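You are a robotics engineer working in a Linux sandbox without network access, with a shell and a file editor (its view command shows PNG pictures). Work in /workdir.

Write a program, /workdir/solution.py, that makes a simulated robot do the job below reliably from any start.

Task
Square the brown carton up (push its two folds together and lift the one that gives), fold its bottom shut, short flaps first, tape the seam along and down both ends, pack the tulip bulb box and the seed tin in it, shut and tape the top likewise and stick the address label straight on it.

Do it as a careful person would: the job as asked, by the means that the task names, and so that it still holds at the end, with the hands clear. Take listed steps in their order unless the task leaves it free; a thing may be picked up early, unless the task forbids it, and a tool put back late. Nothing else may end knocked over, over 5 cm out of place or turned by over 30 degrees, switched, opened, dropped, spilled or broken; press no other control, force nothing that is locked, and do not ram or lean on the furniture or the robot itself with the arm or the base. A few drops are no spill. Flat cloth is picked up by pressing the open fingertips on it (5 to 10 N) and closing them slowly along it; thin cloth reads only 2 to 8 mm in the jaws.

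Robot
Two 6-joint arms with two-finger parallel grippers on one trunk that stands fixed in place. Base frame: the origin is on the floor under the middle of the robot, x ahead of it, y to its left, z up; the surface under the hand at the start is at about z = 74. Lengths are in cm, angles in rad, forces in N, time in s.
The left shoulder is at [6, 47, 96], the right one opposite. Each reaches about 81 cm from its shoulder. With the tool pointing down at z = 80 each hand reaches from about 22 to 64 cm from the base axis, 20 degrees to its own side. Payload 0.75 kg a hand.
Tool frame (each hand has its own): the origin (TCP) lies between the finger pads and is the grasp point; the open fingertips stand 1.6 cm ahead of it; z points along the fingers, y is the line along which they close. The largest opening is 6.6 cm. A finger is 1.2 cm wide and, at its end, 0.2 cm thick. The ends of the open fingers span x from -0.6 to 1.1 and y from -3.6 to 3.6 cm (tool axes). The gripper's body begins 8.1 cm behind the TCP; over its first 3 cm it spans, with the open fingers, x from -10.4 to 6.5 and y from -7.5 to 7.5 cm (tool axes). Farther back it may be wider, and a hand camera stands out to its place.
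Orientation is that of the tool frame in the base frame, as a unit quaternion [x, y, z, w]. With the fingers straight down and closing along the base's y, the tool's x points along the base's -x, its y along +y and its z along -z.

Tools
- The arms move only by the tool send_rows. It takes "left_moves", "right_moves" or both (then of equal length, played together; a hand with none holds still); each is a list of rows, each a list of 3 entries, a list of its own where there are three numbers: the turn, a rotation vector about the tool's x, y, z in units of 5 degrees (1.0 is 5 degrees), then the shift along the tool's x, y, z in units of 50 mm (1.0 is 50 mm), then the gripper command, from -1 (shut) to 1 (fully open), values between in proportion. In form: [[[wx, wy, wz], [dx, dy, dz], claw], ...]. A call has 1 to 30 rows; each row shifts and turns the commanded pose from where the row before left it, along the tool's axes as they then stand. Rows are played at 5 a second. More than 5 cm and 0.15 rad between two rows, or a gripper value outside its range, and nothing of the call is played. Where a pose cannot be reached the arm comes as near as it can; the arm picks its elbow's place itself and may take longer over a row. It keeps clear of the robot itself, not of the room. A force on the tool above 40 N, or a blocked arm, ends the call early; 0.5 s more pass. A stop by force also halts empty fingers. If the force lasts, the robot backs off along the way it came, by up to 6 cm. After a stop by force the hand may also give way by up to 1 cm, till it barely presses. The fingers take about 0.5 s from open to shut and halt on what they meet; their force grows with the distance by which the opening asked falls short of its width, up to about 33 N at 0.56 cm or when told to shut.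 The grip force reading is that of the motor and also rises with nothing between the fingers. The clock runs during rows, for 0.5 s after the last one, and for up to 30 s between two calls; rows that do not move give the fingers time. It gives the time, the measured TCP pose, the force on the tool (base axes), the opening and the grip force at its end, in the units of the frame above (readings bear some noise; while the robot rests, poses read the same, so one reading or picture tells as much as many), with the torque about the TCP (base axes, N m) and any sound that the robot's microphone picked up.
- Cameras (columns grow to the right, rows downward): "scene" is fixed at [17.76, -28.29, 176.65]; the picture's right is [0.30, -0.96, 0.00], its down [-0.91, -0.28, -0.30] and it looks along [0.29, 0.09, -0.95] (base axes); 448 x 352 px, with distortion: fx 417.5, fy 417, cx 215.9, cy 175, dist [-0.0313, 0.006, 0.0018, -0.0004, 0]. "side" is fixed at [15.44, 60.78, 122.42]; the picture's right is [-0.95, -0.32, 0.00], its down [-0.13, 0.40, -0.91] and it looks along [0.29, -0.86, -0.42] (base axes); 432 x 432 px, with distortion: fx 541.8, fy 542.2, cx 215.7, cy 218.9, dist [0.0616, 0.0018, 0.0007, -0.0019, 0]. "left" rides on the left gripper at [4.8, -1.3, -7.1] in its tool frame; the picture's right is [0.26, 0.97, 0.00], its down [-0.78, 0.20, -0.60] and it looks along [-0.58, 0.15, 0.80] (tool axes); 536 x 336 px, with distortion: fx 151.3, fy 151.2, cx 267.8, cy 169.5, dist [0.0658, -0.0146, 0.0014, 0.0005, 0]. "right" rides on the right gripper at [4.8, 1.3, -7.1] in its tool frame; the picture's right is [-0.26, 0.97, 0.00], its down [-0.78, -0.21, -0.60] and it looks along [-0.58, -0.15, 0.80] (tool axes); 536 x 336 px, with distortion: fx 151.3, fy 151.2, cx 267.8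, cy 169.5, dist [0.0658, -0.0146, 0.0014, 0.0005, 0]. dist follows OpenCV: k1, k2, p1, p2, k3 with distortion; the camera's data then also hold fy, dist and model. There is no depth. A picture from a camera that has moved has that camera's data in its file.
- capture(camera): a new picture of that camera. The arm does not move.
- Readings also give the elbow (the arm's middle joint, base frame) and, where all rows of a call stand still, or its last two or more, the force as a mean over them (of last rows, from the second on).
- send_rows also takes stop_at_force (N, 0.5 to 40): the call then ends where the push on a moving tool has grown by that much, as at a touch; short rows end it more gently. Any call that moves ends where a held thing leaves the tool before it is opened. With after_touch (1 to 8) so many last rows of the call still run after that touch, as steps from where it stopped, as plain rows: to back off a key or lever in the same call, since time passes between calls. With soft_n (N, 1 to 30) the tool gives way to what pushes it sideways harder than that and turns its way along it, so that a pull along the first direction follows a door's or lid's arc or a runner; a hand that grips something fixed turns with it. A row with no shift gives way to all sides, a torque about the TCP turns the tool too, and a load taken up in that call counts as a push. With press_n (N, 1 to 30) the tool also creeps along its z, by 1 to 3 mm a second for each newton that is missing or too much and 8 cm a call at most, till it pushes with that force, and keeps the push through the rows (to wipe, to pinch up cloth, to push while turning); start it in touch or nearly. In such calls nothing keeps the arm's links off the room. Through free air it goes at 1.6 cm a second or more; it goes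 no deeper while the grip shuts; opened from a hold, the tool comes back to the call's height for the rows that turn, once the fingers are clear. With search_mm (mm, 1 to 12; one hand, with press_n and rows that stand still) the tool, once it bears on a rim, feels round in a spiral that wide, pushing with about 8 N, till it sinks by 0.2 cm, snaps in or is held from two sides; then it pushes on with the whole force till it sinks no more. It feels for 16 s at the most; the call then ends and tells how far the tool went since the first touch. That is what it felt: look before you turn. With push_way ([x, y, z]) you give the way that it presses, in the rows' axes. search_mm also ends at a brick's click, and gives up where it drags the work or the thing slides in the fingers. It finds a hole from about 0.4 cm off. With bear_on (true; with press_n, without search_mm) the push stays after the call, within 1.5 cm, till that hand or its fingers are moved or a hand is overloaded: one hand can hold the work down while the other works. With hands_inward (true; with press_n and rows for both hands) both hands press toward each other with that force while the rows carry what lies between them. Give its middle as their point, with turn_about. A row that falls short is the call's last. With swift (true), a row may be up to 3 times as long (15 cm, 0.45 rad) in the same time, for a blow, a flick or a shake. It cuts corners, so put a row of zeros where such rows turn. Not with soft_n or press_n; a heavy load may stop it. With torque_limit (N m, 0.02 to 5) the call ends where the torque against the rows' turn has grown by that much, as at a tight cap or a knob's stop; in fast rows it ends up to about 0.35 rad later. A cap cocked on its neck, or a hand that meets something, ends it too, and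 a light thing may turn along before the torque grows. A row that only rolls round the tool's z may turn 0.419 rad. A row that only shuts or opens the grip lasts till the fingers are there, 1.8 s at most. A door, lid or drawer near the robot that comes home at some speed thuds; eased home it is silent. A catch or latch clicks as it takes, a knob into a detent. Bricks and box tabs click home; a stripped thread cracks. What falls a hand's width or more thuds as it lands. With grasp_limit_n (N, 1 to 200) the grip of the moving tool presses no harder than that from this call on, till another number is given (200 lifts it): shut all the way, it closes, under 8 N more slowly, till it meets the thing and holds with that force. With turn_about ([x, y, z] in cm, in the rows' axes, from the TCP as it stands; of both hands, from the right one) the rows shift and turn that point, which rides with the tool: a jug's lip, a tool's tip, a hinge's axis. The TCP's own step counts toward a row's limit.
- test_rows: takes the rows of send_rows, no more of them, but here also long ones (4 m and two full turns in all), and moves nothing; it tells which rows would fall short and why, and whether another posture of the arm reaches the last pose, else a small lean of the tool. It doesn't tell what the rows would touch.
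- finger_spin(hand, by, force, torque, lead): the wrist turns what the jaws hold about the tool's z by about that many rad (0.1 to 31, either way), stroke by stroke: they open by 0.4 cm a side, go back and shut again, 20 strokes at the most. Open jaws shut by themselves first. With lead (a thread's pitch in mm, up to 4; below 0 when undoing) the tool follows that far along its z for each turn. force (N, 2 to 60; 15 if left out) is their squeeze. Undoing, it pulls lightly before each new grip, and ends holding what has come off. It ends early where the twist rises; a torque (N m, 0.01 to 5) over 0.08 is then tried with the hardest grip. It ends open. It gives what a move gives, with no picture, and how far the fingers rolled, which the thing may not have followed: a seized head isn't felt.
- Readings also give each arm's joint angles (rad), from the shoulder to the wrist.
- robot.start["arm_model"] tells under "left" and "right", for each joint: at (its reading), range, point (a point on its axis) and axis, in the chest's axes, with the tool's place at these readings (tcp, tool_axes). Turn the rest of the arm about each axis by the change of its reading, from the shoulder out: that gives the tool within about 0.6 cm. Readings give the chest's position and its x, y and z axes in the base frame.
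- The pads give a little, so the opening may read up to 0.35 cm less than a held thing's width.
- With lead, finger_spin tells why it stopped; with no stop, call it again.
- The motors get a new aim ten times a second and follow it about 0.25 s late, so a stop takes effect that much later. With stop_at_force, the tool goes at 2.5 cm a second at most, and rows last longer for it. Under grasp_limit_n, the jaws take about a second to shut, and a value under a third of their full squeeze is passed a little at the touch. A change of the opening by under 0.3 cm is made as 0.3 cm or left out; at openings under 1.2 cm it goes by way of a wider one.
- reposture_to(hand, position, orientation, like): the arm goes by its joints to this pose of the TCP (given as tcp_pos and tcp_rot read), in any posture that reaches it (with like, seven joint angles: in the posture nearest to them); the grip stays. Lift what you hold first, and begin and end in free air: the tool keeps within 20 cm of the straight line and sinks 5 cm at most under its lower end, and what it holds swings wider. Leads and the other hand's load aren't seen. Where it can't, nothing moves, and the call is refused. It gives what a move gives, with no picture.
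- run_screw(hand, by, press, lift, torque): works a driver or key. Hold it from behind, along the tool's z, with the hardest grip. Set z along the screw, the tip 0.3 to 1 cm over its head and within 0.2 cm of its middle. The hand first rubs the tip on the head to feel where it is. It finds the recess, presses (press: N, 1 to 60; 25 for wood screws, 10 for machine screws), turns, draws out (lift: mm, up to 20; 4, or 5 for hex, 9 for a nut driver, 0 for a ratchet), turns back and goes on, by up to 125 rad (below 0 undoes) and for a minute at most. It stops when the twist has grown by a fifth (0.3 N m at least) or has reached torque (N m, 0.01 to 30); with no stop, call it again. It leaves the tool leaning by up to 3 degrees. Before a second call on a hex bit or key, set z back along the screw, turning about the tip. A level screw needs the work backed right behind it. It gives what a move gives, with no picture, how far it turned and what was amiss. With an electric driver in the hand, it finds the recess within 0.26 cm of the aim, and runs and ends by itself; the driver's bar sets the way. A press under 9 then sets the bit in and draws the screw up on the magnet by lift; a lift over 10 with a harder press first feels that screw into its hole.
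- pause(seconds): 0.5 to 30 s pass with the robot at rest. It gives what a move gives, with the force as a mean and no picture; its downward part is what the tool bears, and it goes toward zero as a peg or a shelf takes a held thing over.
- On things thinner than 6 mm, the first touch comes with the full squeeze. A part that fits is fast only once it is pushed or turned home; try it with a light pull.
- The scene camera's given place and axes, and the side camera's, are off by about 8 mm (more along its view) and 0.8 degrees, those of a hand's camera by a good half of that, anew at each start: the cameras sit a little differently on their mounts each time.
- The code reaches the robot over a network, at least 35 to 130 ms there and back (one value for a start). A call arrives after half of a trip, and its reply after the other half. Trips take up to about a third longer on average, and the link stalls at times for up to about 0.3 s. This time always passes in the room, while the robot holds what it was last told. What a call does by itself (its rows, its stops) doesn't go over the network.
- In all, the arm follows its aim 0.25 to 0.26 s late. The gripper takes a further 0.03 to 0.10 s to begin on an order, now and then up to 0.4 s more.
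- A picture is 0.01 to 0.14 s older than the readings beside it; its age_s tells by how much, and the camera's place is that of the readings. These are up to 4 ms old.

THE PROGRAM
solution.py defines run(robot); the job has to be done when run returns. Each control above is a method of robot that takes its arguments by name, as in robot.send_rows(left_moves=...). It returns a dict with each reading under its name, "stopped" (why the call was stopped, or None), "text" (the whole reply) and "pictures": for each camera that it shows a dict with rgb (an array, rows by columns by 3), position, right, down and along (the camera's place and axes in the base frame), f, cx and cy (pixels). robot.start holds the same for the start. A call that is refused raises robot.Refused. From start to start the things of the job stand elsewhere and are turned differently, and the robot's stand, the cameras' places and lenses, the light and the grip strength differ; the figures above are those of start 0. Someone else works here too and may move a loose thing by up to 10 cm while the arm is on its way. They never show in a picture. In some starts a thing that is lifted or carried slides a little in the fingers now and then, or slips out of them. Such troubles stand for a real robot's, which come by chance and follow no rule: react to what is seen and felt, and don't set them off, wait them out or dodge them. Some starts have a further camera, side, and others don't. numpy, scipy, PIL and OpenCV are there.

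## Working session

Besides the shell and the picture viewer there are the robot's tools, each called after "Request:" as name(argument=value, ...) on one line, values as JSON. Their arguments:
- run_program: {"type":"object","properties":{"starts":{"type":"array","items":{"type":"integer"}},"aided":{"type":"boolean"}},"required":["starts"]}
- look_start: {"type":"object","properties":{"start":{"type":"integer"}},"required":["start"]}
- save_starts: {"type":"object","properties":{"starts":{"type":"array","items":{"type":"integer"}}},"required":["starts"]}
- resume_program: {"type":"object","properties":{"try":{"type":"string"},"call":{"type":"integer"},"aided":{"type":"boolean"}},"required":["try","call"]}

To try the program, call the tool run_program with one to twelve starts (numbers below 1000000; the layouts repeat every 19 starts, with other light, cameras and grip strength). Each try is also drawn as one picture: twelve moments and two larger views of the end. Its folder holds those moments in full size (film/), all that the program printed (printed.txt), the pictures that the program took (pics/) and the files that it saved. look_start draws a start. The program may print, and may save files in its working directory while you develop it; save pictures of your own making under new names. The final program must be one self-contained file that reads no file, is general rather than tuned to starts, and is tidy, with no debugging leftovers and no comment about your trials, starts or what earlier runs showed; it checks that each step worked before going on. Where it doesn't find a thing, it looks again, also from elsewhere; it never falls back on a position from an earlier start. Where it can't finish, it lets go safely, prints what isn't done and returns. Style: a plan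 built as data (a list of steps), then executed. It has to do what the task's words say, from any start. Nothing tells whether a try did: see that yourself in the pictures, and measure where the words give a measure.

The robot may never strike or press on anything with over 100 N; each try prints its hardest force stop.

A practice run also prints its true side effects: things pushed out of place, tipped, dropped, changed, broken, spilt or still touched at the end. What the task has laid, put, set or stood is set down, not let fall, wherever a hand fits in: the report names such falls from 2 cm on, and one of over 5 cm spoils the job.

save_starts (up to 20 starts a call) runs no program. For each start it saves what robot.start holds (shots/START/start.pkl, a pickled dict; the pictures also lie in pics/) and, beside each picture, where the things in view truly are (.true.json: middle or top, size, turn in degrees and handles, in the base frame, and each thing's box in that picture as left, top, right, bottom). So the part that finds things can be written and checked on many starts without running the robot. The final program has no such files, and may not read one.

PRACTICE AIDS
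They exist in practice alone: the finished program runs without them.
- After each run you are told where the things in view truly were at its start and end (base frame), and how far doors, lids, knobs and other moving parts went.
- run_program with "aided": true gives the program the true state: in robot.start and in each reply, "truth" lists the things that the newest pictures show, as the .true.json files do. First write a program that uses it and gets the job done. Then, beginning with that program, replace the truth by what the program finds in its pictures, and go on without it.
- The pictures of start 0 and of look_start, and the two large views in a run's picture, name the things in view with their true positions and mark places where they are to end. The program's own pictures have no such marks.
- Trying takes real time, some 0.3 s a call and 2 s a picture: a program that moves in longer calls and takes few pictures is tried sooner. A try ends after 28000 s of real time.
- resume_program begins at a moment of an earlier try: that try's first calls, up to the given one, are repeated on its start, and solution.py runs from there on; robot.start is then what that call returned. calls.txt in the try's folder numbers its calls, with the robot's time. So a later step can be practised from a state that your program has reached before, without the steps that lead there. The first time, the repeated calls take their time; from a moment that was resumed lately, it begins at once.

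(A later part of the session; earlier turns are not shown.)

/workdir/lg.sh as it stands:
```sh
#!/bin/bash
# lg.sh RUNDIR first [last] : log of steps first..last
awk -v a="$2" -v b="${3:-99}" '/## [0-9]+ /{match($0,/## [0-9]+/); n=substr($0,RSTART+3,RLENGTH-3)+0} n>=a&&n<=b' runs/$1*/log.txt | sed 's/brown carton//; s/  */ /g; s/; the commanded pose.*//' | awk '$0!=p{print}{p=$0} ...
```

```bash
cd /workdir && for s in 14 3; do echo "=== $s"; W=150 ./lg.sh 101_start$s 10 12 | head -64; done
```

```text
=== 14
## 10 take the tape gun
 see standing carton (38.1,-12.3,-59) [ 0.9 90. 90. 90. 90. 0.4 -0. ] m=0.78 #311 | backB=90 frontB=90 leftB=90 leftW=89 rightB=90 c=[ 37.5 -12.8 86.6
 see tape gun (36.3,-72.2,35) m=0.71 #311
 see held [38. 1.1 0.4 -0.1 0.4 -1.1] m=0.52 #323 true 38.4 [ 0.5 0.5 -1.1] roller err [-0.5 0.1 1.1]
== 11 call 323 t 535
## 11 tape the bottom
 [-12.6 0. -5. ] [-12.6 -0. -5. ] [-5. 7. -1.] 2.17 true [-12.4 -0.8 -4.3] lean -2 Mz 4
RIP [-9.9 0. -5. ] [-9.7 0. -5. ] [-8. 5. -3.] 2.26 true [-11.9 -0.4 -4.6] lean -5 Mz -71
 [-9.9 -0. -4.4] [-9.6 0.3 -4.2] [-4. 1. -7.] 2.26 true [-11.9 0.1 -3.8] lean -5 Mz -60
RIP [-9.9 -0.2 -3.6] [-9.6 0.4 -3.5] [-5. 3. -6.] 2.26 true [-11.7 0.2 -3.1] lean -5 Mz -64
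 [-9.9 -0.3 -2.6] [-9.5 0.2 -2.4] [-5. 2. -7.] 2.26 true [-11.6 0.1 -1.9] lean -5 Mz -66
RIP [-9.9 -0.4 -1.2] [-9.4 0.2 -0.2] [-1. -2. -5.] 2.26 true [-11.7 -0. 0.2] lean -5 Mz -54
 [-11.3 -0.5 -0.3] [-10.4 -0.2 -0. ] [-3. 2. -4.] 2.2 true [-11.4 -0.1 0.6] lean -4 Mz -4
 [-11.5 -0.4 1.8] [-11.7 -0.3 2.1] [-1. 2. -6.] 2.17 true [-12.1 -0.2 2.6] lean -6 Mz 7
 [-9. -0.3 1.8] [-9. -0.2 1.9] [-5. 7. 0.] 2.17 true [-9.3 -0.2 2.3] lean -5 Mz 10
 [-8.8 -0.2 1.2] [-8.9 -0.4 0.9] [-4. 6. 4.] 2.17 true [-9.1 -0.3 1.4] lean -5 Mz 8
RIP [-6.6 0. 1.2] [-6.2 -0.1 0.9] [-3. 5. 4.] 2.17 true [-6.3 0. 1.4] lean -6 Mz 4
RIP [-3.9 0.1 1.2] [-3.5 -0. 1. ] [-3. 6. 5.] 2.17 true [-3.7 -0.1 1.4] lean -6 Mz 4
RIP [-1.3 0.1 1.2] [-0.8 -0.1 0.9] [-3. 6. 4.] 2.17 true [-1. -0.4 1.4] lean -6 Mz 5
RIP [1.4 0.1 1.2] [ 2. -0.2 0.9] [-1. 5. 5.] 2.17 true [ 1.9 -0.3 1.4] lean -6 Mz 1
RIP [4.1 0.2 1.2] [4.7 0.1 0.9] [-2. 6. 5.] 2.17 true [ 4.6 -0. 1.4] lean -6 Mz 3
RIP [6.7 0.2 1.2] [ 7.5 -0.2 0.8] [-2. 5. 4.] 2.17 true [ 7.2 -0.3 1.4] lean -6 Mz 4
RIP [9.4 0.3 1.2] [10.2 -0. 1. ] [-0. 4. 6.] 2.17 true [10.1 -0.2 1.4] lean -6 Mz 3
 [10. 0.3 1.7] [10.1 0.2 2. ] [ 0. 3. -5.] 2.17 true [9.9 0.1 2.5] lean -9 Mz 11
 [13.6 0.2 2.4] [13.8 0.2 2.4] [-3. -2. -4.] 2.17 true [14. -0.5 2. ] lean -69 Mz 27
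 [13.8 0.1 -0.7] [13.9 0.2 -1. ] [-5. -3. -3.] 2.17 true [13.9 -0.5 -1.7] lean -88 Mz 26
RIP [12.1 -0. -0.7] [12.2 0.1 -1.2] [13. 4. -7.] 2.17 true [12.2 -0.7 -2.1] lean -88 Mz 35
 [12.1 -0.1 -1.3] [12.1 0.1 -1.3] [ 8. 1. -3.] 2.17 true [12.2 -0.7 -2.2] lean -88 Mz 33
 [12.1 -0.1 -1.9] [12.1 -0.1 -2. ] [ 3. -4. -1.] 2.17 true [12.2 -0.6 -3. ] lean -88 Mz 35
 [12.1 -0.1 -2.5] [12.1 -0.1 -2.6] [ 2. -4. -1.] 2.17 true [12.3 -0.7 -3.7] lean -88 Mz 33
RIP [12.1 -0. -3.1] [12.1 -0. -3.1] [ 1. -4. -1.] 2.17 true [12.1 -0.8 -3.9] lean -89 Mz 34
 [12.1 0. -4.3] [11.3 0.1 -4. ] [ 6. 5. -4.] 2.17 true [12.4 -0.3 -4.7] lean -48 Mz 46
SNAP [12.1 -0.1 -4.3] [11.4 0. -3.8] [ 6. 4. -4.] 2.17 true [12.5 -0.3 -4.3] lean -38 Mz 43
== 12 call 390 t 601
## 12 put the tape gun back
 gun [46.2, -64.7, 102.2] 29.0 67 [78.0, 109.0]
 r tip [ 48.6 -63.8 101.6] err [-0.08 -0.09 0.26] [-0.6 0. -0.1] F [-1. -0. -3.] w 2.17
 gun [33.8, -73.8, 76.8] 34.0 1 [73.7, 80.3]
 r tip [ 36.2 -72.4 76. ] err [-0.08 -0.55 0.52] [-0.2 -0.4 -1.2] F [-3. 1. 12.] w 2.17
 see tape gun (35.3,-72.8,34) m=0.73 #400 err [1.5 1. ] -0
 see standing carton (38.2,-12.3,-59) [ 0.9 90. 90. 90. 90. 0.3 -0. ] m=0.76 #400 | wall [-0.1 -8.5 -5.2] 0.3
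== 13 call 409 t 634
=== 3
## 10 take the tape gun
 see standing carton (37.7,-13.5,-59) [ 1.6 90. 90. 90. 90. 0.1 0.3] m=0.61 #276 | backB=90 frontB=90 frontT=3 leftB=90 leftW=88 rightB=90 c=[ 37.2 -1
 see tape gun (37.0,-55.1,17) m=0.78 #276
 see held [29.4 0.5 0.1 0.1 1.6 -0.4] m=0.26 #288 true 31.1 [-0.1 0.2 -0.1] roller err [-0.4 0.2 1. ]
 see held [42.5 0.7 0.1 0.3 0.4 -1.3] m=0.53 #292 true 42.7 [0.3 0.2 0.1] roller err [-0. -0.5 0.4]
== 11 call 292 t 474
## 11 tape the bottom
 [-12.6 0. -5. ] [-12.3 -0.2 -5.2] [-5. 6. -2.] 2.18 true [-12.5 -0.4 -4.9] lean -2 Mz 7
 [-9.9 0.1 -5. ] [-8.9 0.1 -5.1] [-8. 5. -3.] 2.36 true [-12. -0. -5.2] lean -5 Mz -58
RIP [-9.2 0. -4.4] [-8.7 -0.1 -4.5] [-9. 5. -3.] 2.38 true [-11.9 -0.3 -4.7] lean -6 Mz -62
 [-9.2 0.1 -3.6] [-8.6 0.2 -3.4] [-3. 0. -7.] 2.38 true [-12.2 -0.3 -3.6] lean -7 Mz -52
RIP [-9.2 -0.1 -2.6] [-8.7 0.1 -2.5] [-5. 0. -8.] 2.38 true [-12. -0.2 -2.6] lean -6 Mz -57
RIP [-9.2 -0.1 -1.2] [-8.6 0.1 -1. ] [-4. -1. -7.] 2.38 true [-11.9 -0.3 -1.1] lean -6 Mz -55
 [-11.3 -0.2 -0.3] [-10.4 0.1 0.4] [ 1. -3. -6.] 2.24 true [-11.8 -0.5 0.3] lean -4 Mz -6
 [-11.5 -0.2 1.8] [-11.4 -0.5 1.9] [-1. 1. -7.] 2.18 true [-11.8 -0.7 1.9] lean -4 Mz 9
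 [-9. 0. 1.8] [-8.8 -0.2 1.8] [-4. 6. -1.] 2.18 true [-9.1 -0.6 1.7] lean -4 Mz 9
RIP [-8.8 0.1 1.2] [-9. -0.1 1.5] [-3. 2. 4.] 2.18 true [-9.1 -0.8 1.4] lean -4 Mz 14
RIP [-6.6 0.2 1.2] [-6.3 0. 1.3] [-4. 4. 7.] 2.18 true [-6.7 -0.6 1.4] lean -6 Mz 3
RIP [-3.9 0.2 1.2] [-3.9 -0.1 1.4] [-3. 3. 5.] 2.18 true [-4. -0.7 1.4] lean -6 Mz -1
RIP [-1.3 0.3 1.2] [-1.1 -0.1 1.3] [-3. 4. 6.] 2.18 true [-1.4 -0.6 1.4] lean -6 Mz 1
RIP [1.4 0.3 1.2] [1.5 0.1 1.4] [-2. 5. 6.] 2.18 true [ 1.3 -0.6 1.4] lean -6 Mz 1
RIP [4.1 0.3 1.2] [ 4.1 -0.2 1.3] [-2. 4. 7.] 2.18 true [ 4. -0.8 1.4] lean -6 Mz 1
RIP [6.7 0.4 1.2] [7.1 0. 1.2] [-2. 4. 6.] 2.18 true [ 6.7 -0.6 1.4] lean -6 Mz 5
RIP [9.4 0.3 1.2] [9.8 0.1 1.3] [-1. 3. 4.] 2.18 true [ 9.4 -0.4 1.4] lean -6 Mz 6
 [10. 0.3 1.7] [10. -0.2 2. ] [-0. -0. -7.] 2.18 true [ 9.7 -0.6 2.1] lean -8 Mz 11
 [13.6 0.4 2.4] [13.7 0.3 2.3] [-4. -3. -4.] 2.18 true [13.7 -0.1 1.9] lean -69 Mz 29
 [ 341 ['heard: snap', 'stopped in row 8 (right hand): the held thing left the tool
Trouble with 'tape the bottom': stopped in row 8 (right hand): the held thing left the tool
## 10 take the tape gun
 see standing carton (37.7,-13.3,-60) [ 1.6 90. 90. 90. 90. 0. 0.2] m=0.59 #347 | backB=90 frontB=90 leftB=90 leftW=88 rightB=90 c=[ 37.2 -13.5 86.6] 
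 see tape gun (46.0,-50.0,81) m=0.83 #347
 see held [30.4 0.1 0.1 0.2 -0.1 0.2] m=0.05 #358 true 32.9 [-0.1 0.2 -0.3] roller err [-1.2 0.2 1. ]
Trouble with 'take the tape gun': the tape gun is not to be seen in the hand
 gun [49.8, -51.2, 101.7] 15.0 76 [77.0, 108.3]
 r tip [ 51.6 -50.6 100.6] err [-0.22 -0.2 0.06] [-0.4 0.1 0. ] F [-1. 0. -2.] w 2.18
 gun [35.8, -55.9, 76.6] 18.0 3 [73.5, 80.7]
 r tip [ 37.8 -54.8 76. ] err [ 0.43 -0.41 0.33] [-0.6 -0.9 0.1] F [-6. 0. 11.] w 2.18
## 10 take the tape gun
 see standing carton (37.7,-13.3,-60) [ 1.6 90. 90. 90. 90. -0. 0.2] m=0.59 #369 | backB=90 frontB=90 leftB=90 leftW=88 rightB=90 c=[ 37.2 -13.5 86.6]
 see tape gun (37.5,-55.7,20) m=0.76 #369
 see held [34. 0.1 0.1 0.3 -0.2 -0.2] m=0.06 #378 true 37.5 [-0.3 0.2 -0.2] roller err [-1.4 0.2 1.4]
Trouble with 'take the tape gun': the tape gun is not to be seen in the hand
 gun [49.9, -51.0, 101.8] 15.0 70 [77.5, 108.5]
 r tip [ 51.6 -50.6 100.6] err [ 0.03 -0.03 -0.04] [-0.4 0.3 0.3] F [ 0. 0. -1.] w 2.18
 gun [35.8, -55.8, 76.7] 18.0 2 [73.6, 80.5]
 r tip [ 37.8 -54.8 76. ] err [ 0.56 -0.32 0.41] [-0.5 -0.9 -0.1] F [-7. -0. 12.] w 2.18
## 10 take the tape gun
 see standing carton (37.7,-13.3,-60) [ 1.6 90. 90. 90. 90. 0. 0.2] m=0.59 #389 | backB=90 frontB=90 leftB=90 leftW=88 rightB=90 c=[ 37.2 -13.5 86.6] 
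 see tape gun (37.5,-55.7,19) m=0.74 #389
 see held [30.4 0.1 0.1 0.3 0.1 0.3] m=0.05 #398 true 31.8 [-0.2 0.2 -0.3] roller err [-0.8 0.4 0.9]
Trouble with 'take the tape gun': the tape gun is not to be seen in the hand
 gun [49.9, -51.1, 101.8] 15.0 67 [77.7, 108.5]
 r tip [ 51.6 -50.6 100.6] err [ 0.05 -0.06 0.01] [-0.7 0.2 0.1] F [-1. 0. -1.] w 2.18
 gun [35.8, -55.7, 76.8] 18.0 2 [73.7, 80.3]
 r tip [ 37.8 -54.8 76. ] err [ 0.45 -0.17 0.47] [-0.3 -0.6 -0.1] F [-6. 1. 12.] w 2.2
## 10 take the tape gun
 see standing carton (37.7,-13.3,-60) [ 1.6 90. 90. 90. 90. -0. 0.2] m=0.59 #409 | backB=90 frontB=90 leftB=90 leftW=88 rightB=90 c=[ 37.2 -13.5 86.6]
 see tape gun (37.2,-55.4,19) m=0.78 #409
 see held [27. -0. 0.1 0.4 0.1 0.2] m=0.05 #418 true 33.4 [ 0.1 0.2 -0.3] roller err [-3. 0.2 1.6]
Trouble with 'take the tape gun': the tape gun is not to be seen in the hand
 gun [49.9, -51.0, 101.3] 15.0 68 [77.2, 108.0]
 r tip [ 51.6 -50.6 100.6] err [-0.08 -0.01 -0.04] [-0.5 0.3 0.2] F [ 0. -1. -1.] w 2.18
 gun [36.0, -55.8, 76.7] 18.0 2 [73.6, 80.4]
 r tip [ 37.8 -54.8 76. ] err [ 0.33 -0.32 0.39] [-0.3 -0.6 0. ] F [-7. 2. 11.] w 2.18
```

```bash
cd /workdir && for s in 6; do echo "=== $s"; W=150 ./lg.sh 101_start$s 9 12 | head -70; done
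```

```text
=== 6
## 9 fold the bottom's long flaps
 l tip [30. 1.1 93.7] err [-0.14 -0.09 0.08] [ 0.1 -0.2 -0. ] F [ 4. -3. -3.] w 0.0
 r tip [ 35. -13.4 89.6] err [ 0.2 -0.16 0.21] [ 0.3 -0.8 -0.6] F [-2. -0. 3.] w 4.33
 leftB=91 leftW=89 rightB=88 c=[ 37.4 -11.8 86.6] yaw=-61 ez=0.00 a=[ 0. 0. -1.]
 l tip [40. -6. 91.6] err [-0.07 -0.07 0.2 ] [-0.6 2.4 0.9] F [-3. 3. 19.] w 6.59
 r tip [ 39. -20.4 103.6] err [ 0.05 -0.24 0.19] [ 0.1 -0.5 -0.4] F [-0. -0. -3.] w 1.64
 backB=90 leftB=90 leftW=89 rightB=90 c=[ 37.2 -11.9 86.6] yaw=-60 ez=0.00 a=[ 0. 0. -1.]
 l tip [40. -6. 91.6] err [-0.5 -0.36 0.19] [-0.7 2.6 0.7] F [ 0. -2. 18.] w 6.59
 r tip [ 37.5 -12. 92.2] err [0.22 0.19 0.21] [ 0.7 -0.3 -0.5] F [ 0. 2. 19.] w 6.51
 backB=90 frontB=90 frontT=5 leftB=90 leftW=89 rightB=90 c=[ 36.8 -12.1 86.6] yaw=-59 ez=0.00 a=[ 0. 0. -1.]
 see standing carton (37.3,-12.4,-60) [ 1.1 90. 90. 90. 90. 0. 0. ] m=0.74 #277 | backB=90 frontB=90 frontT=4 leftB=90 leftW=89 rightB=90 c=[ 37. -12.
== 10 call 277 t 461
## 10 take the tape gun
 see standing carton (37.3,-12.4,-60) [ 1.1 90. 90. 90. 90. 0. 0. ] m=0.74 #277 | backB=90 frontB=90 frontT=4 leftB=90 leftW=89 rightB=90 c=[ 37. -12.
 see tape gun (29.4,-56.3,-3) m=0.74 #277
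 see held [26.9 0.5 0.2 -0.3 1.1 0. ] m=0.43 #289 true 27.8 [-0.1 0.8 -0.2] roller err [ 0.1 -0.4 0.7]
 see held [40.3 0.3 0.4 0.1 0.6 0.3] m=0.54 #293 true 40.8 [-0.1 0.9 0. ] roller err [ 0.1 -0.2 0.5]
== 11 call 293 t 487
## 11 tape the bottom
 [-12.6 0. -5. ] [-12.8 -0.2 -5.2] [-6. 8. -3.] 2.18 true [-12.4 -0.2 -5.4] lean -0 Mz -1
 [-9.9 0.1 -5. ] [-9.7 -0. -5.2] [-10. 7. -2.] 2.38 true [-12.4 0.3 -5.8] lean -5 Mz -74
 [-9.2 0.1 -4.4] [-9.6 -0. -4.5] [-10. 6. -3.] 2.38 true [-12.4 0.2 -5.2] lean -5 Mz -73
RIP [-8.5 0.1 -3.6] [-9.3 -0.4 -4.1] [-7. 3. -8.] 2.42 true [-12.4 -0.3 -4.6] lean -6 Mz -90
RIP [-8.5 0.3 -2.6] [-9. 0.2 -2.4] [-4. -3. -8.] 2.46 true [-12.5 0.4 -2.9] lean -7 Mz -74
RIP [-8.5 0.2 -1.2] [-9.1 0.1 -0.5] [-2. -5. -8.] 2.46 true [-12.6 0.1 -1.1] lean -7 Mz -77
 [-11.3 0.2 -0.3] [-10.5 0.2 -0.2] [ 2. -4. -6.] 2.26 true [-12.5 1.6 -0.8] lean -5 Mz -4
 [-11.5 0.1 1.8] [-11.6 -0.2 1.3] [-2. 0. -5.] 2.18 true [-11.9 1.1 0.7] lean -3 Mz 5
 [-9. 0.1 1.8] [-9. 0.1 2. ] [-5. 7. 2.] 2.18 true [-9.2 1.5 1.4] lean -4 Mz 9
 [-8.8 0.1 1.2] [-8.9 0.1 2. ] [-2. 2. 5.] 2.18 true [-9.3 1.7 1.4] lean -4 Mz 3
 [-6.6 0. 1.2] [-6.4 0.1 1.9] [-5. 4. 8.] 2.18 true [-6.6 2.2 1.5] lean -5 Mz -7
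 [-3.9 -0. 1.2] [-3.7 0.1 1.8] [-4. 5. 8.] 2.18 true [-4. 2.1 1.5] lean -5 Mz -6
SNAP [-1.3 -0.1 1.2] [-1.1 0.1 1.9] [-4. 4. 7.] 2.18 true [-1.2 2.3 1.5] lean -5 Mz -8
 [ 1.4 -0.1 1.2] [ 1.6 -0. 1.9] [-3. 5. 7.] 2.18 true [1.4 2.2 1.5] lean -5 Mz -6
 [ 4.1 -0.1 1.2] [ 4.3 -0. 1.8] [-3. 4. 6.] 2.18 true [4.1 2.2 1.5] lean -5 Mz -7
 [ 6.7 -0.1 1.2] [ 6.8 -0. 1.8] [-2. 4. 6.] 2.18 true [6.5 2. 1.5] lean -5 Mz -8
 [ 9.4 -0.1 1.2] [ 9.6 -0.1 1.8] [-3. 4. 6.] 2.18 true [9.2 2.1 1.5] lean -5 Mz -8
 [10. -0. 1.7] [ 9.7 -0.2 2.1] [-2. 1. -7.] 2.18 true [9.4 2.3 1.8] lean -8 Mz 4
Trouble with 'tape the bottom': the tape did not stick to the seam
 gun [43.1, -56.2, 101.4] -3.0 64 [77.8, 108.1]
 r tip [ 44.6 -57.2 101. ] err [-0.01 0.16 0.13] [-0.3 -0.3 0.5] F [ 0. -1. -3.] w 2.18
 gun [28.9, -56.1, 76.3] -2.0 6 [72.8, 81.8]
 r tip [ 29.6 -56.3 75.9] err [ 0.25 -0.18 0.18] [-0.2 -0.5 0.6] F [-7. 1. 14.] w 2.18
## 10 take the tape gun
 see standing carton (37.3,-12.4,-59) [ 1.1 90. 90. 90. 90. 0. 0.4] m=0.68 #349 | backB=90 frontB=53 leftB=90 leftW=89 rightB=90 c=[ 37.1 -12. 86.6] y
 see tape gun (29.6,-56.8,-0) m=0.75 #349
 [ 358 ['heard: thud', 'stopped in row 15 (right hand): the held thing left the tool
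 [ 359 ['stopped in row 1 (right hand): the held thing left the tool
Trouble with 'take the tape gun': stopped in row 1 (right hand): the held thing left the tool
## 10 take the tape gun
 see standing carton (36.8,-12.7,-60) [ 1. 90. 90. 90. 90. 0. 0.4] m=0.64 #364 | backB=55 frontB=52 leftB=88 leftW=89 rightB=88 c=[ 36.5 -12.3 86.6] y
 see tape gun (24.9,-40.8,-20) m=0.14 #364
 see tape gun (24.9,-41.0,164) m=0.56 #368
 see held [56. 0.4 0.4 0.8 -0.1 0.9] m=0.11 #380 true 54.0 [3.4 0.9 1.6] roller err [-1.4 0.4 -3. ]
Trouble with 'take the tape gun': the tape gun is not to be seen in the hand
 gun [45.1, -56.6, 98.6] -20.0 85 [73.6, 105.0]
 r tip [ 44.7 -57.2 100.6] err [ 0.24 -0.13 0.12] [-0.8 0. 0.3] F [-1. -1. 3.] w 2.18
 [ 384 ['stopped in row 8 (right hand): the held thing left the tool
Trouble with letting go: stopped in row 8 (right hand): the held thing left the tool
## 10 take the tape gun
 see standing carton (36.6,-12.8,-60) [ 0.8 90. 90. 90. 90. 0. 0.4] m=0.61 #390 | backB=53 frontB=52 leftB=88 leftW=89 rightB=88 c=[ 36.4 -12.4 86.6] 
 see tape gun (39.1,-52.4,-42) m=0.24 #390
 see tape gun (38.6,-52.4,-40) m=0.36 #394
Trouble with 'take the tape gun': the tape gun is not to be seen
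## 10 take the tape gun
 see standing carton (36.6,-12.8,-60) [ 0.8 90. 90. 90. 90. 0. 0.4] m=0.63 #396 | backB=53 frontB=52 leftB=88 leftW=89 rightB=88 c=[ 36.4 -12.4 86.6] 
 see tape gun (39.1,-52.4,-42) m=0.24 #396
 see tape gun (38.7,-52.4,-39) m=0.35 #400
Trouble with 'take the tape gun': the tape gun is not to be seen
GAVE UP at 10
```

```bash
cd /workdir && for f in runs/*/log.txt; do last=$(grep -o '^## [0-9]*' $f | tail -1); first=$(grep -o '## [0-9]*' $f | head -1); n=$(awk '/## [0-9]+ /{match($0,/## [0-9]+/); n=substr($0,RSTART+3,RLENGTH-3)+0} /left the tool/&&!/Trouble/{printf "%s ", n}' $f); echo "$(dirname $f|cut -c6-) $first..$last slips: $n"; done | awk '$2=="##" && ($3 ~ /^0/ || NF>5)' | sed 's/## //g' | paste - - - | column -t -s$'\t'; ls runs/101_start3; cat runs/101_start3/printed.txt | head -5; ls runs | head -3
```

```text
calls.txt
ck_1.bin
ck_10.bin
ck_11.bin
ck_2.bin
ck_3.bin
ck_4.bin
ck_5.bin
ck_6.bin
ck_7.bin
ck_8.bin
ck_9.bin
data.npy
film
film.png
log.txt
pics
printed.txt
solution.py
Trouble with 'tape the bottom': stopped in row 8 (right hand): the held thing left the tool; the commanded pose is now the measured one
Trouble with 'take the tape gun': the tape gun is not to be seen in the hand
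Trouble with 'take the tape gun': the tape gun is not to be seen in the hand
Trouble with 'take the tape gun': the tape gun is not to be seen in the hand
Trouble with 'take the tape gun': the tape gun is not to be seen in the hand
002_start0
003_start0
004_start8bash: column: command not found
```

```bash
cd /workdir && for f in runs/*/log.txt; do last=$(grep -o '## [0-9]*' $f | cut -c4- | sort -n | tail -1); first=$(grep -o '## [0-9]*' $f | head -1| cut -c4-); n=$(awk '/## [0-9]+ /{match($0,/## [0-9]+/); n=substr($0,RSTART+3,RLENGTH-3)+0} /left the tool/&&!/Trouble/{printf "%s ", n}' $f); [ -n "$last" ] && echo -n "$(dirname $f|cut -c6-|sed 's/start//') $first-$last${n:+ SLIP $n}; "; done; echo; grep -l "left the tool" runs/*/printed.txt | cut -d/ -f2 | tr '\n' ' '; tail -5 runs/101_start3/printed.txt; sed -n 338,343p runs/101_start3/calls.txt | cut -c1-200
```

```text
081_0 0-6 SLIP 3 ; 081_4 0-6; 082_0 0-6; 082_13 0-6; 083_0 0-6; 083_7 0-5; 085_0 0-5; 085_7 0-6; 087_0 0-10 SLIP 10 ; 087_7 0-10; 089_0 10-12 SLIP 10 ; 090_0 11-11; 092_0 10-19; 094_0 15-23; 096_13 0-6; 096_2 0-9; 096_4 0-13; 096_7 0-13; 097_1 0-11; 097_13 0-7; 097_2 0-6; 097_3 0-9; 097_5 0-23; 097_7 0-13; 098_7 13-13; 099_3 0-9; 099_6 0-8; 099_8 0-9; 099_9 0-8; 100_10 0-11; 100_12 0-11 SLIP 10 ; 100_3 0-11 SLIP 10 ; 100_6 0-11; 100_8 0-23; 100_9 0-23; 101_10 0-5; 101_12 0-5; 101_14 0-16; 101_3 0-11 SLIP 11 ; 101_4 0-5; 101_6 0-11 SLIP 3 10 10 10 ; 
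051_start4 068_start4 081_start0 087_start0 089_start0 100_start12 100_start3 101_start3 101_start6 Trouble with 'take the tape gun': the tape gun is not to be seen in the hand
Trouble with 'take the tape gun': the tape gun is not to be seen in the hand
Trouble with 'take the tape gun': the tape gun is not to be seen in the hand
Trouble with 'take the tape gun': the tape gun is not to be seen in the hand
GAVE UP at 10
338 515.4 s capture
339 520.4 s send_rows
340 520.4 s capture
341 523.1 s send_rows
342 523.9 s send_rows
343 525.1 s send_rows
```

View /workdir/runs/101_start6/film.png

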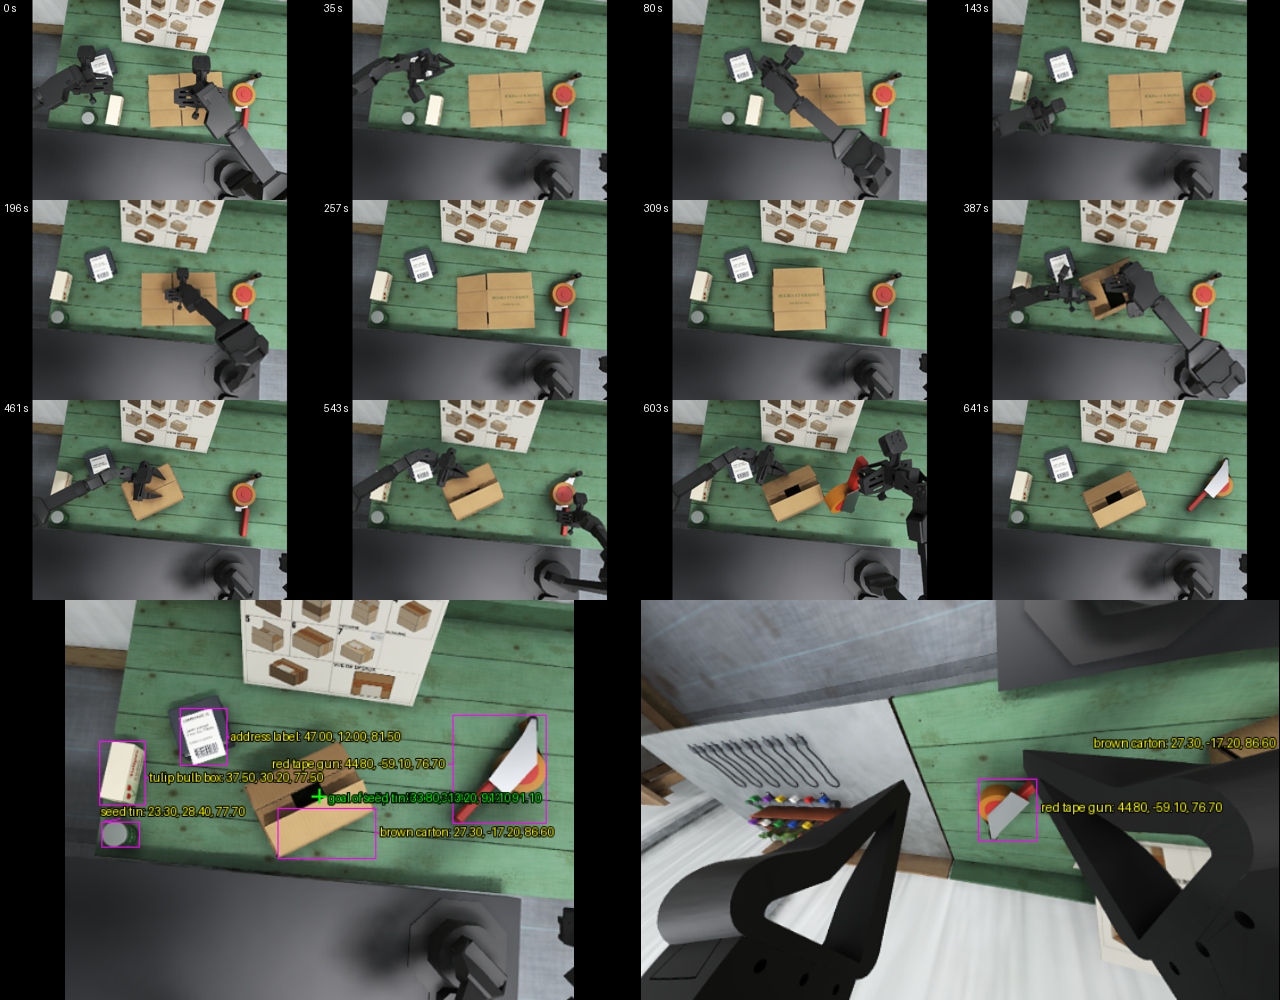

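```bash
cd /workdir && cat src/35_fit.py src/40_things.py src/60_close.py
```

```text
# ---------------------------------------------------------------- fitting shapes to pictures
# A shape is a list of convex parts, each given by the shade that it shows and by its corners.

def cuboid(s, t, z):
    return vec(*product(*map(np.atleast_1d, (s, t, z))))


def drum(s, t, z, radius):
    return np.vstack([cuboid(s + radius * cos(angle), t + radius * sin(angle), z) for angle in range(0, 360, 15)])


def search(picture, shape, z, yaws, barred=lambda points: False):
    """The place where a top view is most like the shape."""
    cell = 0.5
    half = int(max(norm(corners[:, :2], axis=1).max() for _, corners in shape) / cell) + 5
    views = [picture.sample(picture.shades[shade], floor_grid(z + corners[:, 2].max(), cell)) for shade, corners in shape]
    grid, found = floor_grid(z, cell), []
    penalty = 9.0 * barred(grid)
    for yaw in yaws:
        likeness = -penalty
        for (_, corners), view in zip(shape, views):
            inside = np.zeros((2 * half + 1,) * 2, np.uint8)
            outline = half - (corners @ turn(Z, yaw).T)[:, 1::-1] / cell
            cv2.fillConvexPoly(inside, cv2.convexHull(outline.round().astype(np.int32)), 1)
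            ring = morph(inside, cv2.MORPH_DILATE, 4) & (inside == 0)
            likeness = likeness + cv2.filter2D(view, -1, inside / inside.sum() - ring / ring.sum())
        found.append((likeness.max(), Place(grid.reshape(-1, 3)[likeness.argmax()], yaw)))
    return max(found, key=lambda f: f[0])[1]


def rim(picture, corners):
    """Weights of the corners that give points round a part's silhouette, and the outward way at each."""
    local = (corners - picture.p) @ picture.R
    hull = cv2.convexHull((local[:, :2] / np.maximum(local[:, 2:], 0.1)).astype(np.float32), returnPoints=False)[:, 0]
    weights, sides, pick = [], [], np.eye(len(corners))
    for a, b in zip(hull, np.roll(hull, -1)):
        across = np.cross(corners[b] - corners[a], unit(corners[a] - picture.p))
        count = int(norm(across) / 0.7 + 0.6)
        weights += [pick[a] + (i + 0.5) / count * (pick[b] - pick[a]) for i in range(count)]
        sides += [corners[b] - corners[a]] * count
    points = np.reshape(weights, (-1, len(corners))) @ corners
    along = picture.pixel(points + 0.01 * np.reshape(sides, (-1, 3))) - picture.pixel(points)
    return np.reshape(weights, (-1, len(corners))), along[:, ::-1] * (1, -1) / norm(along, axis=1, keepdims=True).clip(1e-9)


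def edges(picture, model, x, steps, reach):
    """How far (cm) the pictured edges lie outside the model's, where they show, and how that changes with x."""
    variants = [model(x + step) for step in np.diag(steps)]
    offsets, slopes, shown, hidden = [], [], [], []
    for i, (shade, corners) in enumerate(model(x)):
        weights, outward = rim(picture, corners)
        pixels = picture.pixel(weights @ corners)
        scale = norm(picture.pixel(weights @ corners + 0.1 * picture.R[:, 0]) - pixels, axis=1).clip(1e-3) / 0.1
        line = pixels[:, None] + np.linspace(-reach, reach, 15)[:, None] * (outward * scale[:, None])[:, None]
        profile, grey = (cv2.remap(picture.shades[kind], *np.moveaxis(line.clip(-9, 2000).astype(np.float32), -1, 0),
                                   cv2.INTER_LINEAR, borderValue=np.nan) for kind in (shade, "grey"))
        inner, outer = np.nan_to_num(profile[:, :2].mean(1)), np.nan_to_num(profile[:, -2:].mean(1))
        screened = picture.covered | (picture.ground(pixels, STAND_TOP)[:, 0] < STAND_FRONT + reach + 0.5)
        hidden.append(np.isnan(profile).any(1) | (grey[:, -2:].mean(1) > 0) & screened & (shade != "paper"))
        shown.append((inner - outer > 0.9) & ~hidden[-1])
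        offsets.append(reach * (2 * np.nan_to_num(profile.mean(1)) - inner - outer) / np.maximum(inner - outer, 0.1))
        slopes.append(np.column_stack([((picture.pixel(weights @ variant[i][1]) - pixels) * outward).sum(1) / scale
                                       for variant in variants]))
    return [np.concatenate(part) for part in (offsets, slopes, shown, hidden)]


def fit(pictures, model, start, spread, reaches=(2.4, 2.4, 1.5, 1.5, 0.9, 0.9, 0.7)):
    """The numbers x that make model(x) match the pictures, and the share of its open edges that then do."""
    spread, change = vec(*spread), np.zeros(len(start))
    for reach in reaches:
        found = [edges(picture, model, start + change * spread, 0.02 * spread, reach) for picture in pictures]
        offset, slope, shown, hidden = map(np.concatenate, zip(*found))
        slope, step = slope / 0.02, 0 * change
        for _ in range(3):
            weight = shown / ((0.25 * reach) ** 2 + (offset - slope @ step) ** 2) / 3
            step = np.linalg.solve((slope.T * weight) @ slope + np.eye(len(step)), (slope.T * weight) @ offset - change)
        change = change + step
    matched = shown & (np.abs(offset - slope @ step) < 0.3)
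    return start + change * spread, matched.sum() / max((~hidden).sum(), 0.5 * len(hidden))


def locate(pictures, shape, guess, extras=(), spread=(3, 3, 10)):
    """Fit a shape that stands level near a place; extras are further numbers that the shape takes."""
    def model(x):
        place = Place((*x[:2], guess.p[2]), x[2])
        return [(shade, place.world(corners)) for shade, corners in shape(*x[3:])]

    x, match = fit(pictures, model, vec(*guess.p[:2], guess.yaw, *extras), spread)
    return Place((*x[:2], guess.p[2]), x[2]), x[3:], match


# ---------------------------------------------------------------- the things' measures and shapes

CARD, FLAP = 0.35, 7.5
LONG, WIDE, HIGH = 10.68, 7.68, 5.15  # from the carton's middle to its walls' and long flaps' creases
FLAT = 2 * (LONG + WIDE)  # from fold to fold of the flat carton
ON_FLAPS, ON_BOTTOM = TABLE + 2 * HIGH + FLAP - 0.05, TABLE + 2 * HIGH + 0.1  # heights of the upper creases
ROLLER, ROLLER_RADIUS = vec(23.45, -3.27, 0), 1.25  # in the gun's frame, from the handle's middle
NOSE, GUN_LEVEL = 24.0, TABLE + 2.9
GUN_WEIGHT, GUN_CENTRE = 4.0, vec(13, 1.2, 0)
PAD_GRIP = 1.07  # torque (N cm) that the pads hold for each newton of squeeze
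PINCH = 0.6  # how far ahead of the TCP a handle pivots
LABEL, LABEL_LEVEL = (11.4, 7.6), TABLE + 7.5

# An item's stowage: how far right of the carton's middle it goes, and the turn, tilt and lean of the hand there.
Item = namedtuple("Item", "name length width height oblong weight stowage")
TULIPS = Item("tulip bulb box", 13.0, 5.2, 7.0, True, 1.5, (0.4, 90, 5, 0))
TIN = Item("seed tin", 5.5, 5.5, 7.5, False, 1.0, (-5.7, 141, 1, 16))


def both_ways(half):
    return -half, half


def tube_shape(angle):
    """The lying carton, from its left fold, with its side walls raised by angle."""
    s, z = 2 * WIDE * cos(angle), 2 * WIDE * abs(sin(angle))
    ends, width = vec(0.22, 2 * LONG - 0.22), both_ways(HIGH + FLAP + 0.1)
    return [("card", np.vstack([cuboid(ends, width, (0, CARD)), cuboid(ends + s, width, z + 1.5 * CARD)]))]


def box_shape(level, shear=0, near=0, far=0, left=0, right=0, *sway):
    """The standing carton, from the middle of its upper creases, with its flaps bent in by these angles."""
    def walls(z):
        return cuboid(both_ways(LONG + CARD / 2), both_ways(WIDE + CARD / 2), z)

    def flap(out, half, reach, z, angle):
        crease = np.outer(both_ways(half), np.cross(Z, out)) + (reach + CARD / 2) * out + z * Z
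        return np.vstack([crease, crease + FLAP * (cos(angle) * Z - sin(angle) * out)])

    parts = [walls((-2 * HIGH, 0))]
    if level == ON_FLAPS:
        parts.append(np.vstack([walls(-2 * HIGH), walls(TABLE - level) + (*sway, 0)]))
    if near < 80:
        parts += [flap(-Y, LONG - 0.2, WIDE, 0, near), flap(Y, LONG - 0.2, WIDE, 0, far)]
    if left < 30:
        parts += [flap(-X, WIDE - 0.3, LONG, -0.4, left), flap(X, WIDE - 0.3, LONG, -0.4, right)]
    parts = [("card", part) for part in parts] + [("lit card", walls(CARD / 2))] * int(near >= 80)
    return [(shade, part + np.outer(part[:, 1] * sin(shear), X)) for shade, part in parts]


def item_shape(item):
    if item.oblong:
        return [("pale", cuboid(both_ways(item.length / 2), both_ways(item.width / 2), (0, item.height)))]
    return [("metal", drum(0, 0, item.height, item.width / 2))]


def label_shape():
    return [("paper", cuboid(both_ways(LABEL[0] / 2), both_ways(LABEL[1] / 2), 0))]


def feeder_shape():
    """The label, and the feeder's top on three sides of it."""
    rims = ((6.2, 8.5), (-6, 6)), ((-3, 8), (4.3, 6)), ((-3, 8), (-6, -4.3))
    return label_shape() + [("grey", cuboid(s, t, 0)) for s, t in rims]


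def gun_shape():
    return [("red", cuboid((-6, 6), (-1.2, 1.2), (-1.7, 1.7))), ("red", drum(12.4, 2.5, 2.5, 3.8)),
            ("card", drum(12.4, 2.5, (-2.4, 2.4), 5.5))]


class Block:
    """A level box that stands for a thing in the way."""

    def __init__(self, place, s, t, z):
        low, high = vec(s, t, z).T
        self.place, self.half = place.moved(*(low + high) / 2), (high - low) / 2

    def distance(self, points, level=False):
        return (np.abs(self.place.local(points)) - self.half)[..., :2 if level else 3].max(-1)


def item_block(item, place):
    return Block(place, both_ways(item.length / 2), both_ways(item.width / 2), (0, item.height))


def feeder_blocks(label):
    return [Block(label, (-3.3, 8.6), (-6.2, 6.2), (-9, 0)), Block(label, (-5.7, 0), (-3.8, 3.8), (-3, 0))]


def gun_blocks(gun):
    return [Block(gun, s, t, (-4, 2.9)) for s, t in (((-6, 6), (-1.2, 1.2)), ((5, 18), (-3, 8)), ((18, 24.7), (-4.5, 3)))]


ORIGIN = Place((0, 0, 0), 0)
STAND = Block(ORIGIN, (-40, STAND_FRONT), (-90, 90), (0, STAND_TOP))


# ---------------------------------------------------------------- folding an end shut

def beside_flap(angle, radius, off):
    """How far inward and up from its crease a point lies that is off the outside of a bent flap."""
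    return radius * sin(angle) - off * cos(angle), radius * cos(angle) + off * sin(angle)


def at_short_flap(box, side, angle, az, pitch, off=0.4, up=0):
    inward, z = beside_flap(angle, np.interp(angle, (30, 75, 135, 160), (6.3, 4.0, 3.5, 3.3)), off)
    return box.tool(side * (LONG - inward), 0, z - 0.4 + up, 90 + 90 * side + az, pitch, 90 * side)


def at_far_flap(box, angle, off=0.5, back=0):
    inward, z = beside_flap(angle, np.interp(angle, (30, 90), (6.2, 5.5)), off)
    pose = box.tool(-5.2 - back, WIDE - inward, z, -27, 26, -13)
    return shifted(pose, 3.4 * pose.R[:, 1])


def across_seam(box):
    return box.tool(5, -1, 0.4, -35, 28)


def beside_seam(box):
    return box.tool(1, 5.7, 0.4, -42, 28)


def crease_short_flaps(job):
    """Fold both short flaps in at once, so that the pushes cancel; the spread fingertips keep the walls square."""
    rig, box = job.rig, job.box

    def hand(side, angle, off=0.5, up=0):
        inward, z = beside_flap(angle, np.interp(angle, (60, 96), (6.2, 4.6)), off)
        return box.tool(side * (LONG - inward), 0, z - 0.4 + up, 90 + 90 * side, 60)

    def go(*stages, push=0, **options):
        rig.move(left=[hand(-1, *stage) for stage in stages], right=[hand(1, *stage) for stage in stages],
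                 push={"left": box.way(push), "right": box.way(-push)}, **options)

    rig.left.grip = rig.right.grip = 1
    rig.fly(**{name: [hand(side, 0, 3, 8), hand(side, 0, 2), hand(side, 96)] for name, side in zip(HANDS, (-1, 1))})
    go((0, 2))
    rig.settle(*HANDS)
    go((0, 0.8), step=1.3)
    go((16,), push=3, step=1)
    go((32,), (48,), push=2.5, step=1)
    job.trace("box")
    go((64,), (80,), (96,), step=1, hold=5)
    job.trace("box")
    go((60, 1), (40, 2.5, 2), (0, 4, 10), step=2)


def pin_short_flaps(job):
    """Overbend the right short flap, hold the left one, and wedge the right fingers between their tips."""
    rig, box = job.rig, job.box

    def left(angle, off=0.4, up=0):
        return at_short_flap(box, -1, angle, -25, np.interp(angle, (45, 100), (20, 25)), off, up)

    def right(angle, off=0.4, up=0):
        return at_short_flap(box, 1, angle, 0, np.interp(angle, (110, 150), (60, 78)), off, up)

    def wedge(z, roll=-90, s=0):
        return box.tool(s, -2.7, z, 180, 90, roll)

    over = [wedge(9, 90, 5), wedge(9, 0, 5), wedge(9, -90, 5), wedge(5), wedge(2)]
    rig.left.grip = rig.right.grip = -1
    rig.fly(left=[left(45, 1, 8), left(100), at_far_flap(box, 0, 2.5, 12), at_far_flap(box, 90), across_seam(box), beside_seam(box)],
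            right=[right(45, 1, 10), right(150), *over, wedge(-2)])
    rig.move(left=left(40, 1, 1), right=right(40, 1, 1))
    rig.settle(*HANDS, within=0.25)
    angles = range(60, 151, 15)
    rig.move(step=1, hold=15, push={"left": -7 * Z},
             left=[left(min(angle, 100)) for angle in angles], right=[right(angle) for angle in angles])
    rig.move(left=left(80), push={"left": -3 * Z})
    rig.move(right=[right(120), right(90, 1.5), right(70, 2, 1), *over], swing=0.14)
    rig.settle("right")
    rig.move(right=wedge(-0.6), step=1)
    rig.settle("right")
    rig.jaws(right=grip_for(3.6))
    for width in np.arange(3.92, 6.6, 0.32):
        before = rig.right.width
        rig.jaws(rows=1, right=grip_for(width))
        if rig.right.width - before < 0.17:
            break
    width = rig.right.width
    expect(width < 5.8, "the fingers did not catch the short flaps")
    rig.jaws(rows=1, right=grip_for(width - 0.35))
    rig.jaws(rows=1, right=grip_for(width + 0.08))
    rig.move(right=wedge(-2.2), step=0.5, hold=1, push={"right": -4 * Z})
    rig.move(left=[left(80, 1.2), shifted(left(80, 1.7), box.way(-8))], push={"left": 0 * Z})


def fold_far_flap(job):
    """One left finger folds the far long flap; the other then hooks the far wall."""
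    rig, box = job.rig, job.box
    rig.move(left=[at_far_flap(box, 0, off, back) for off, back in ((2.5, 12), (2.5, 3), (2, 0))], grip={"left": 1})
    rig.settle("left")
    rig.move(left=at_far_flap(box, 0))
    for angle in (20, 45, 70, 90):
        rig.move(left=at_far_flap(box, angle), step=0.7, push={"left": -9 * box.way(0, cos(angle), sin(angle))})
    rig.press(left=-13 * Z)
    rig.jaws(rows=2, right=-0.5)
    rig.move(right=[shifted(rig.right.target, box.way(*by)) for by in ((0, 0, 2), (0, -0.5, 5), (8, 0, 14))],
             step=1.5, push={"right": 0 * Z})


def fold_near_flap(job):
    rig, box = job.rig, job.box

    def right(angle, off=0.4):
        inward, z = beside_flap(angle, np.interp(angle, (10, 90), (6.5, 4.5)), off)
        return box.tool(0, inward + 3.3 - WIDE, z, 180, 55)

    rig.right.grip = 1
    rig.fly(right=[shifted(right(0, 2), box.way(2, 0, 10)), right(0, 2), right(90)])
    rig.move(right=right(0, 2))
    rig.settle("right")
    rig.move(right=right(0))
    hook = rig.left.target
    for angle in (20, 45, 70, 90):
        rig.move(left=hook, right=right(angle), step=0.7,
                 push={"left": box.way(0, -7 * cos(angle), -13), "right": 6 * box.way(0, cos(angle), -sin(angle))})
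    rig.press(right=-14 * Z)


def shift_hold(rig, hand, pose, force, grip=1):
    """Lift a hand off the carton and press it down again at pose."""
    rig.press(rows=1, **{hand: 0 * Z})
    rig.move(grip={hand: grip}, **{hand: [shifted(rig.arms[hand].target, 2.5 * Z), shifted(pose, 2.2 * Z)]})
    rig.settle(hand, within=0.25)
    rig.move(step=1, **{hand: pose})
    rig.press(rows=3, **{hand: -force * Z})


def hand_over_flaps(job):
    """Hand over hand, till the left fingers hold both flaps near the right end."""
    rig, box = job.rig, job.box
    shift_hold(rig, "left", box.tool(-6, 0, 0.4, -25, 26), 15)
    shift_hold(rig, "right", box.tool(9.5, 0, 0.4, 180, 50), 14)
    shift_hold(rig, "left", across_seam(box), 20)
    rig.move(right=[shifted(rig.right.target, box.way(*by)) for by in ((0, 0, 2), (8, 0, 14))], push={"right": 0 * Z})
```

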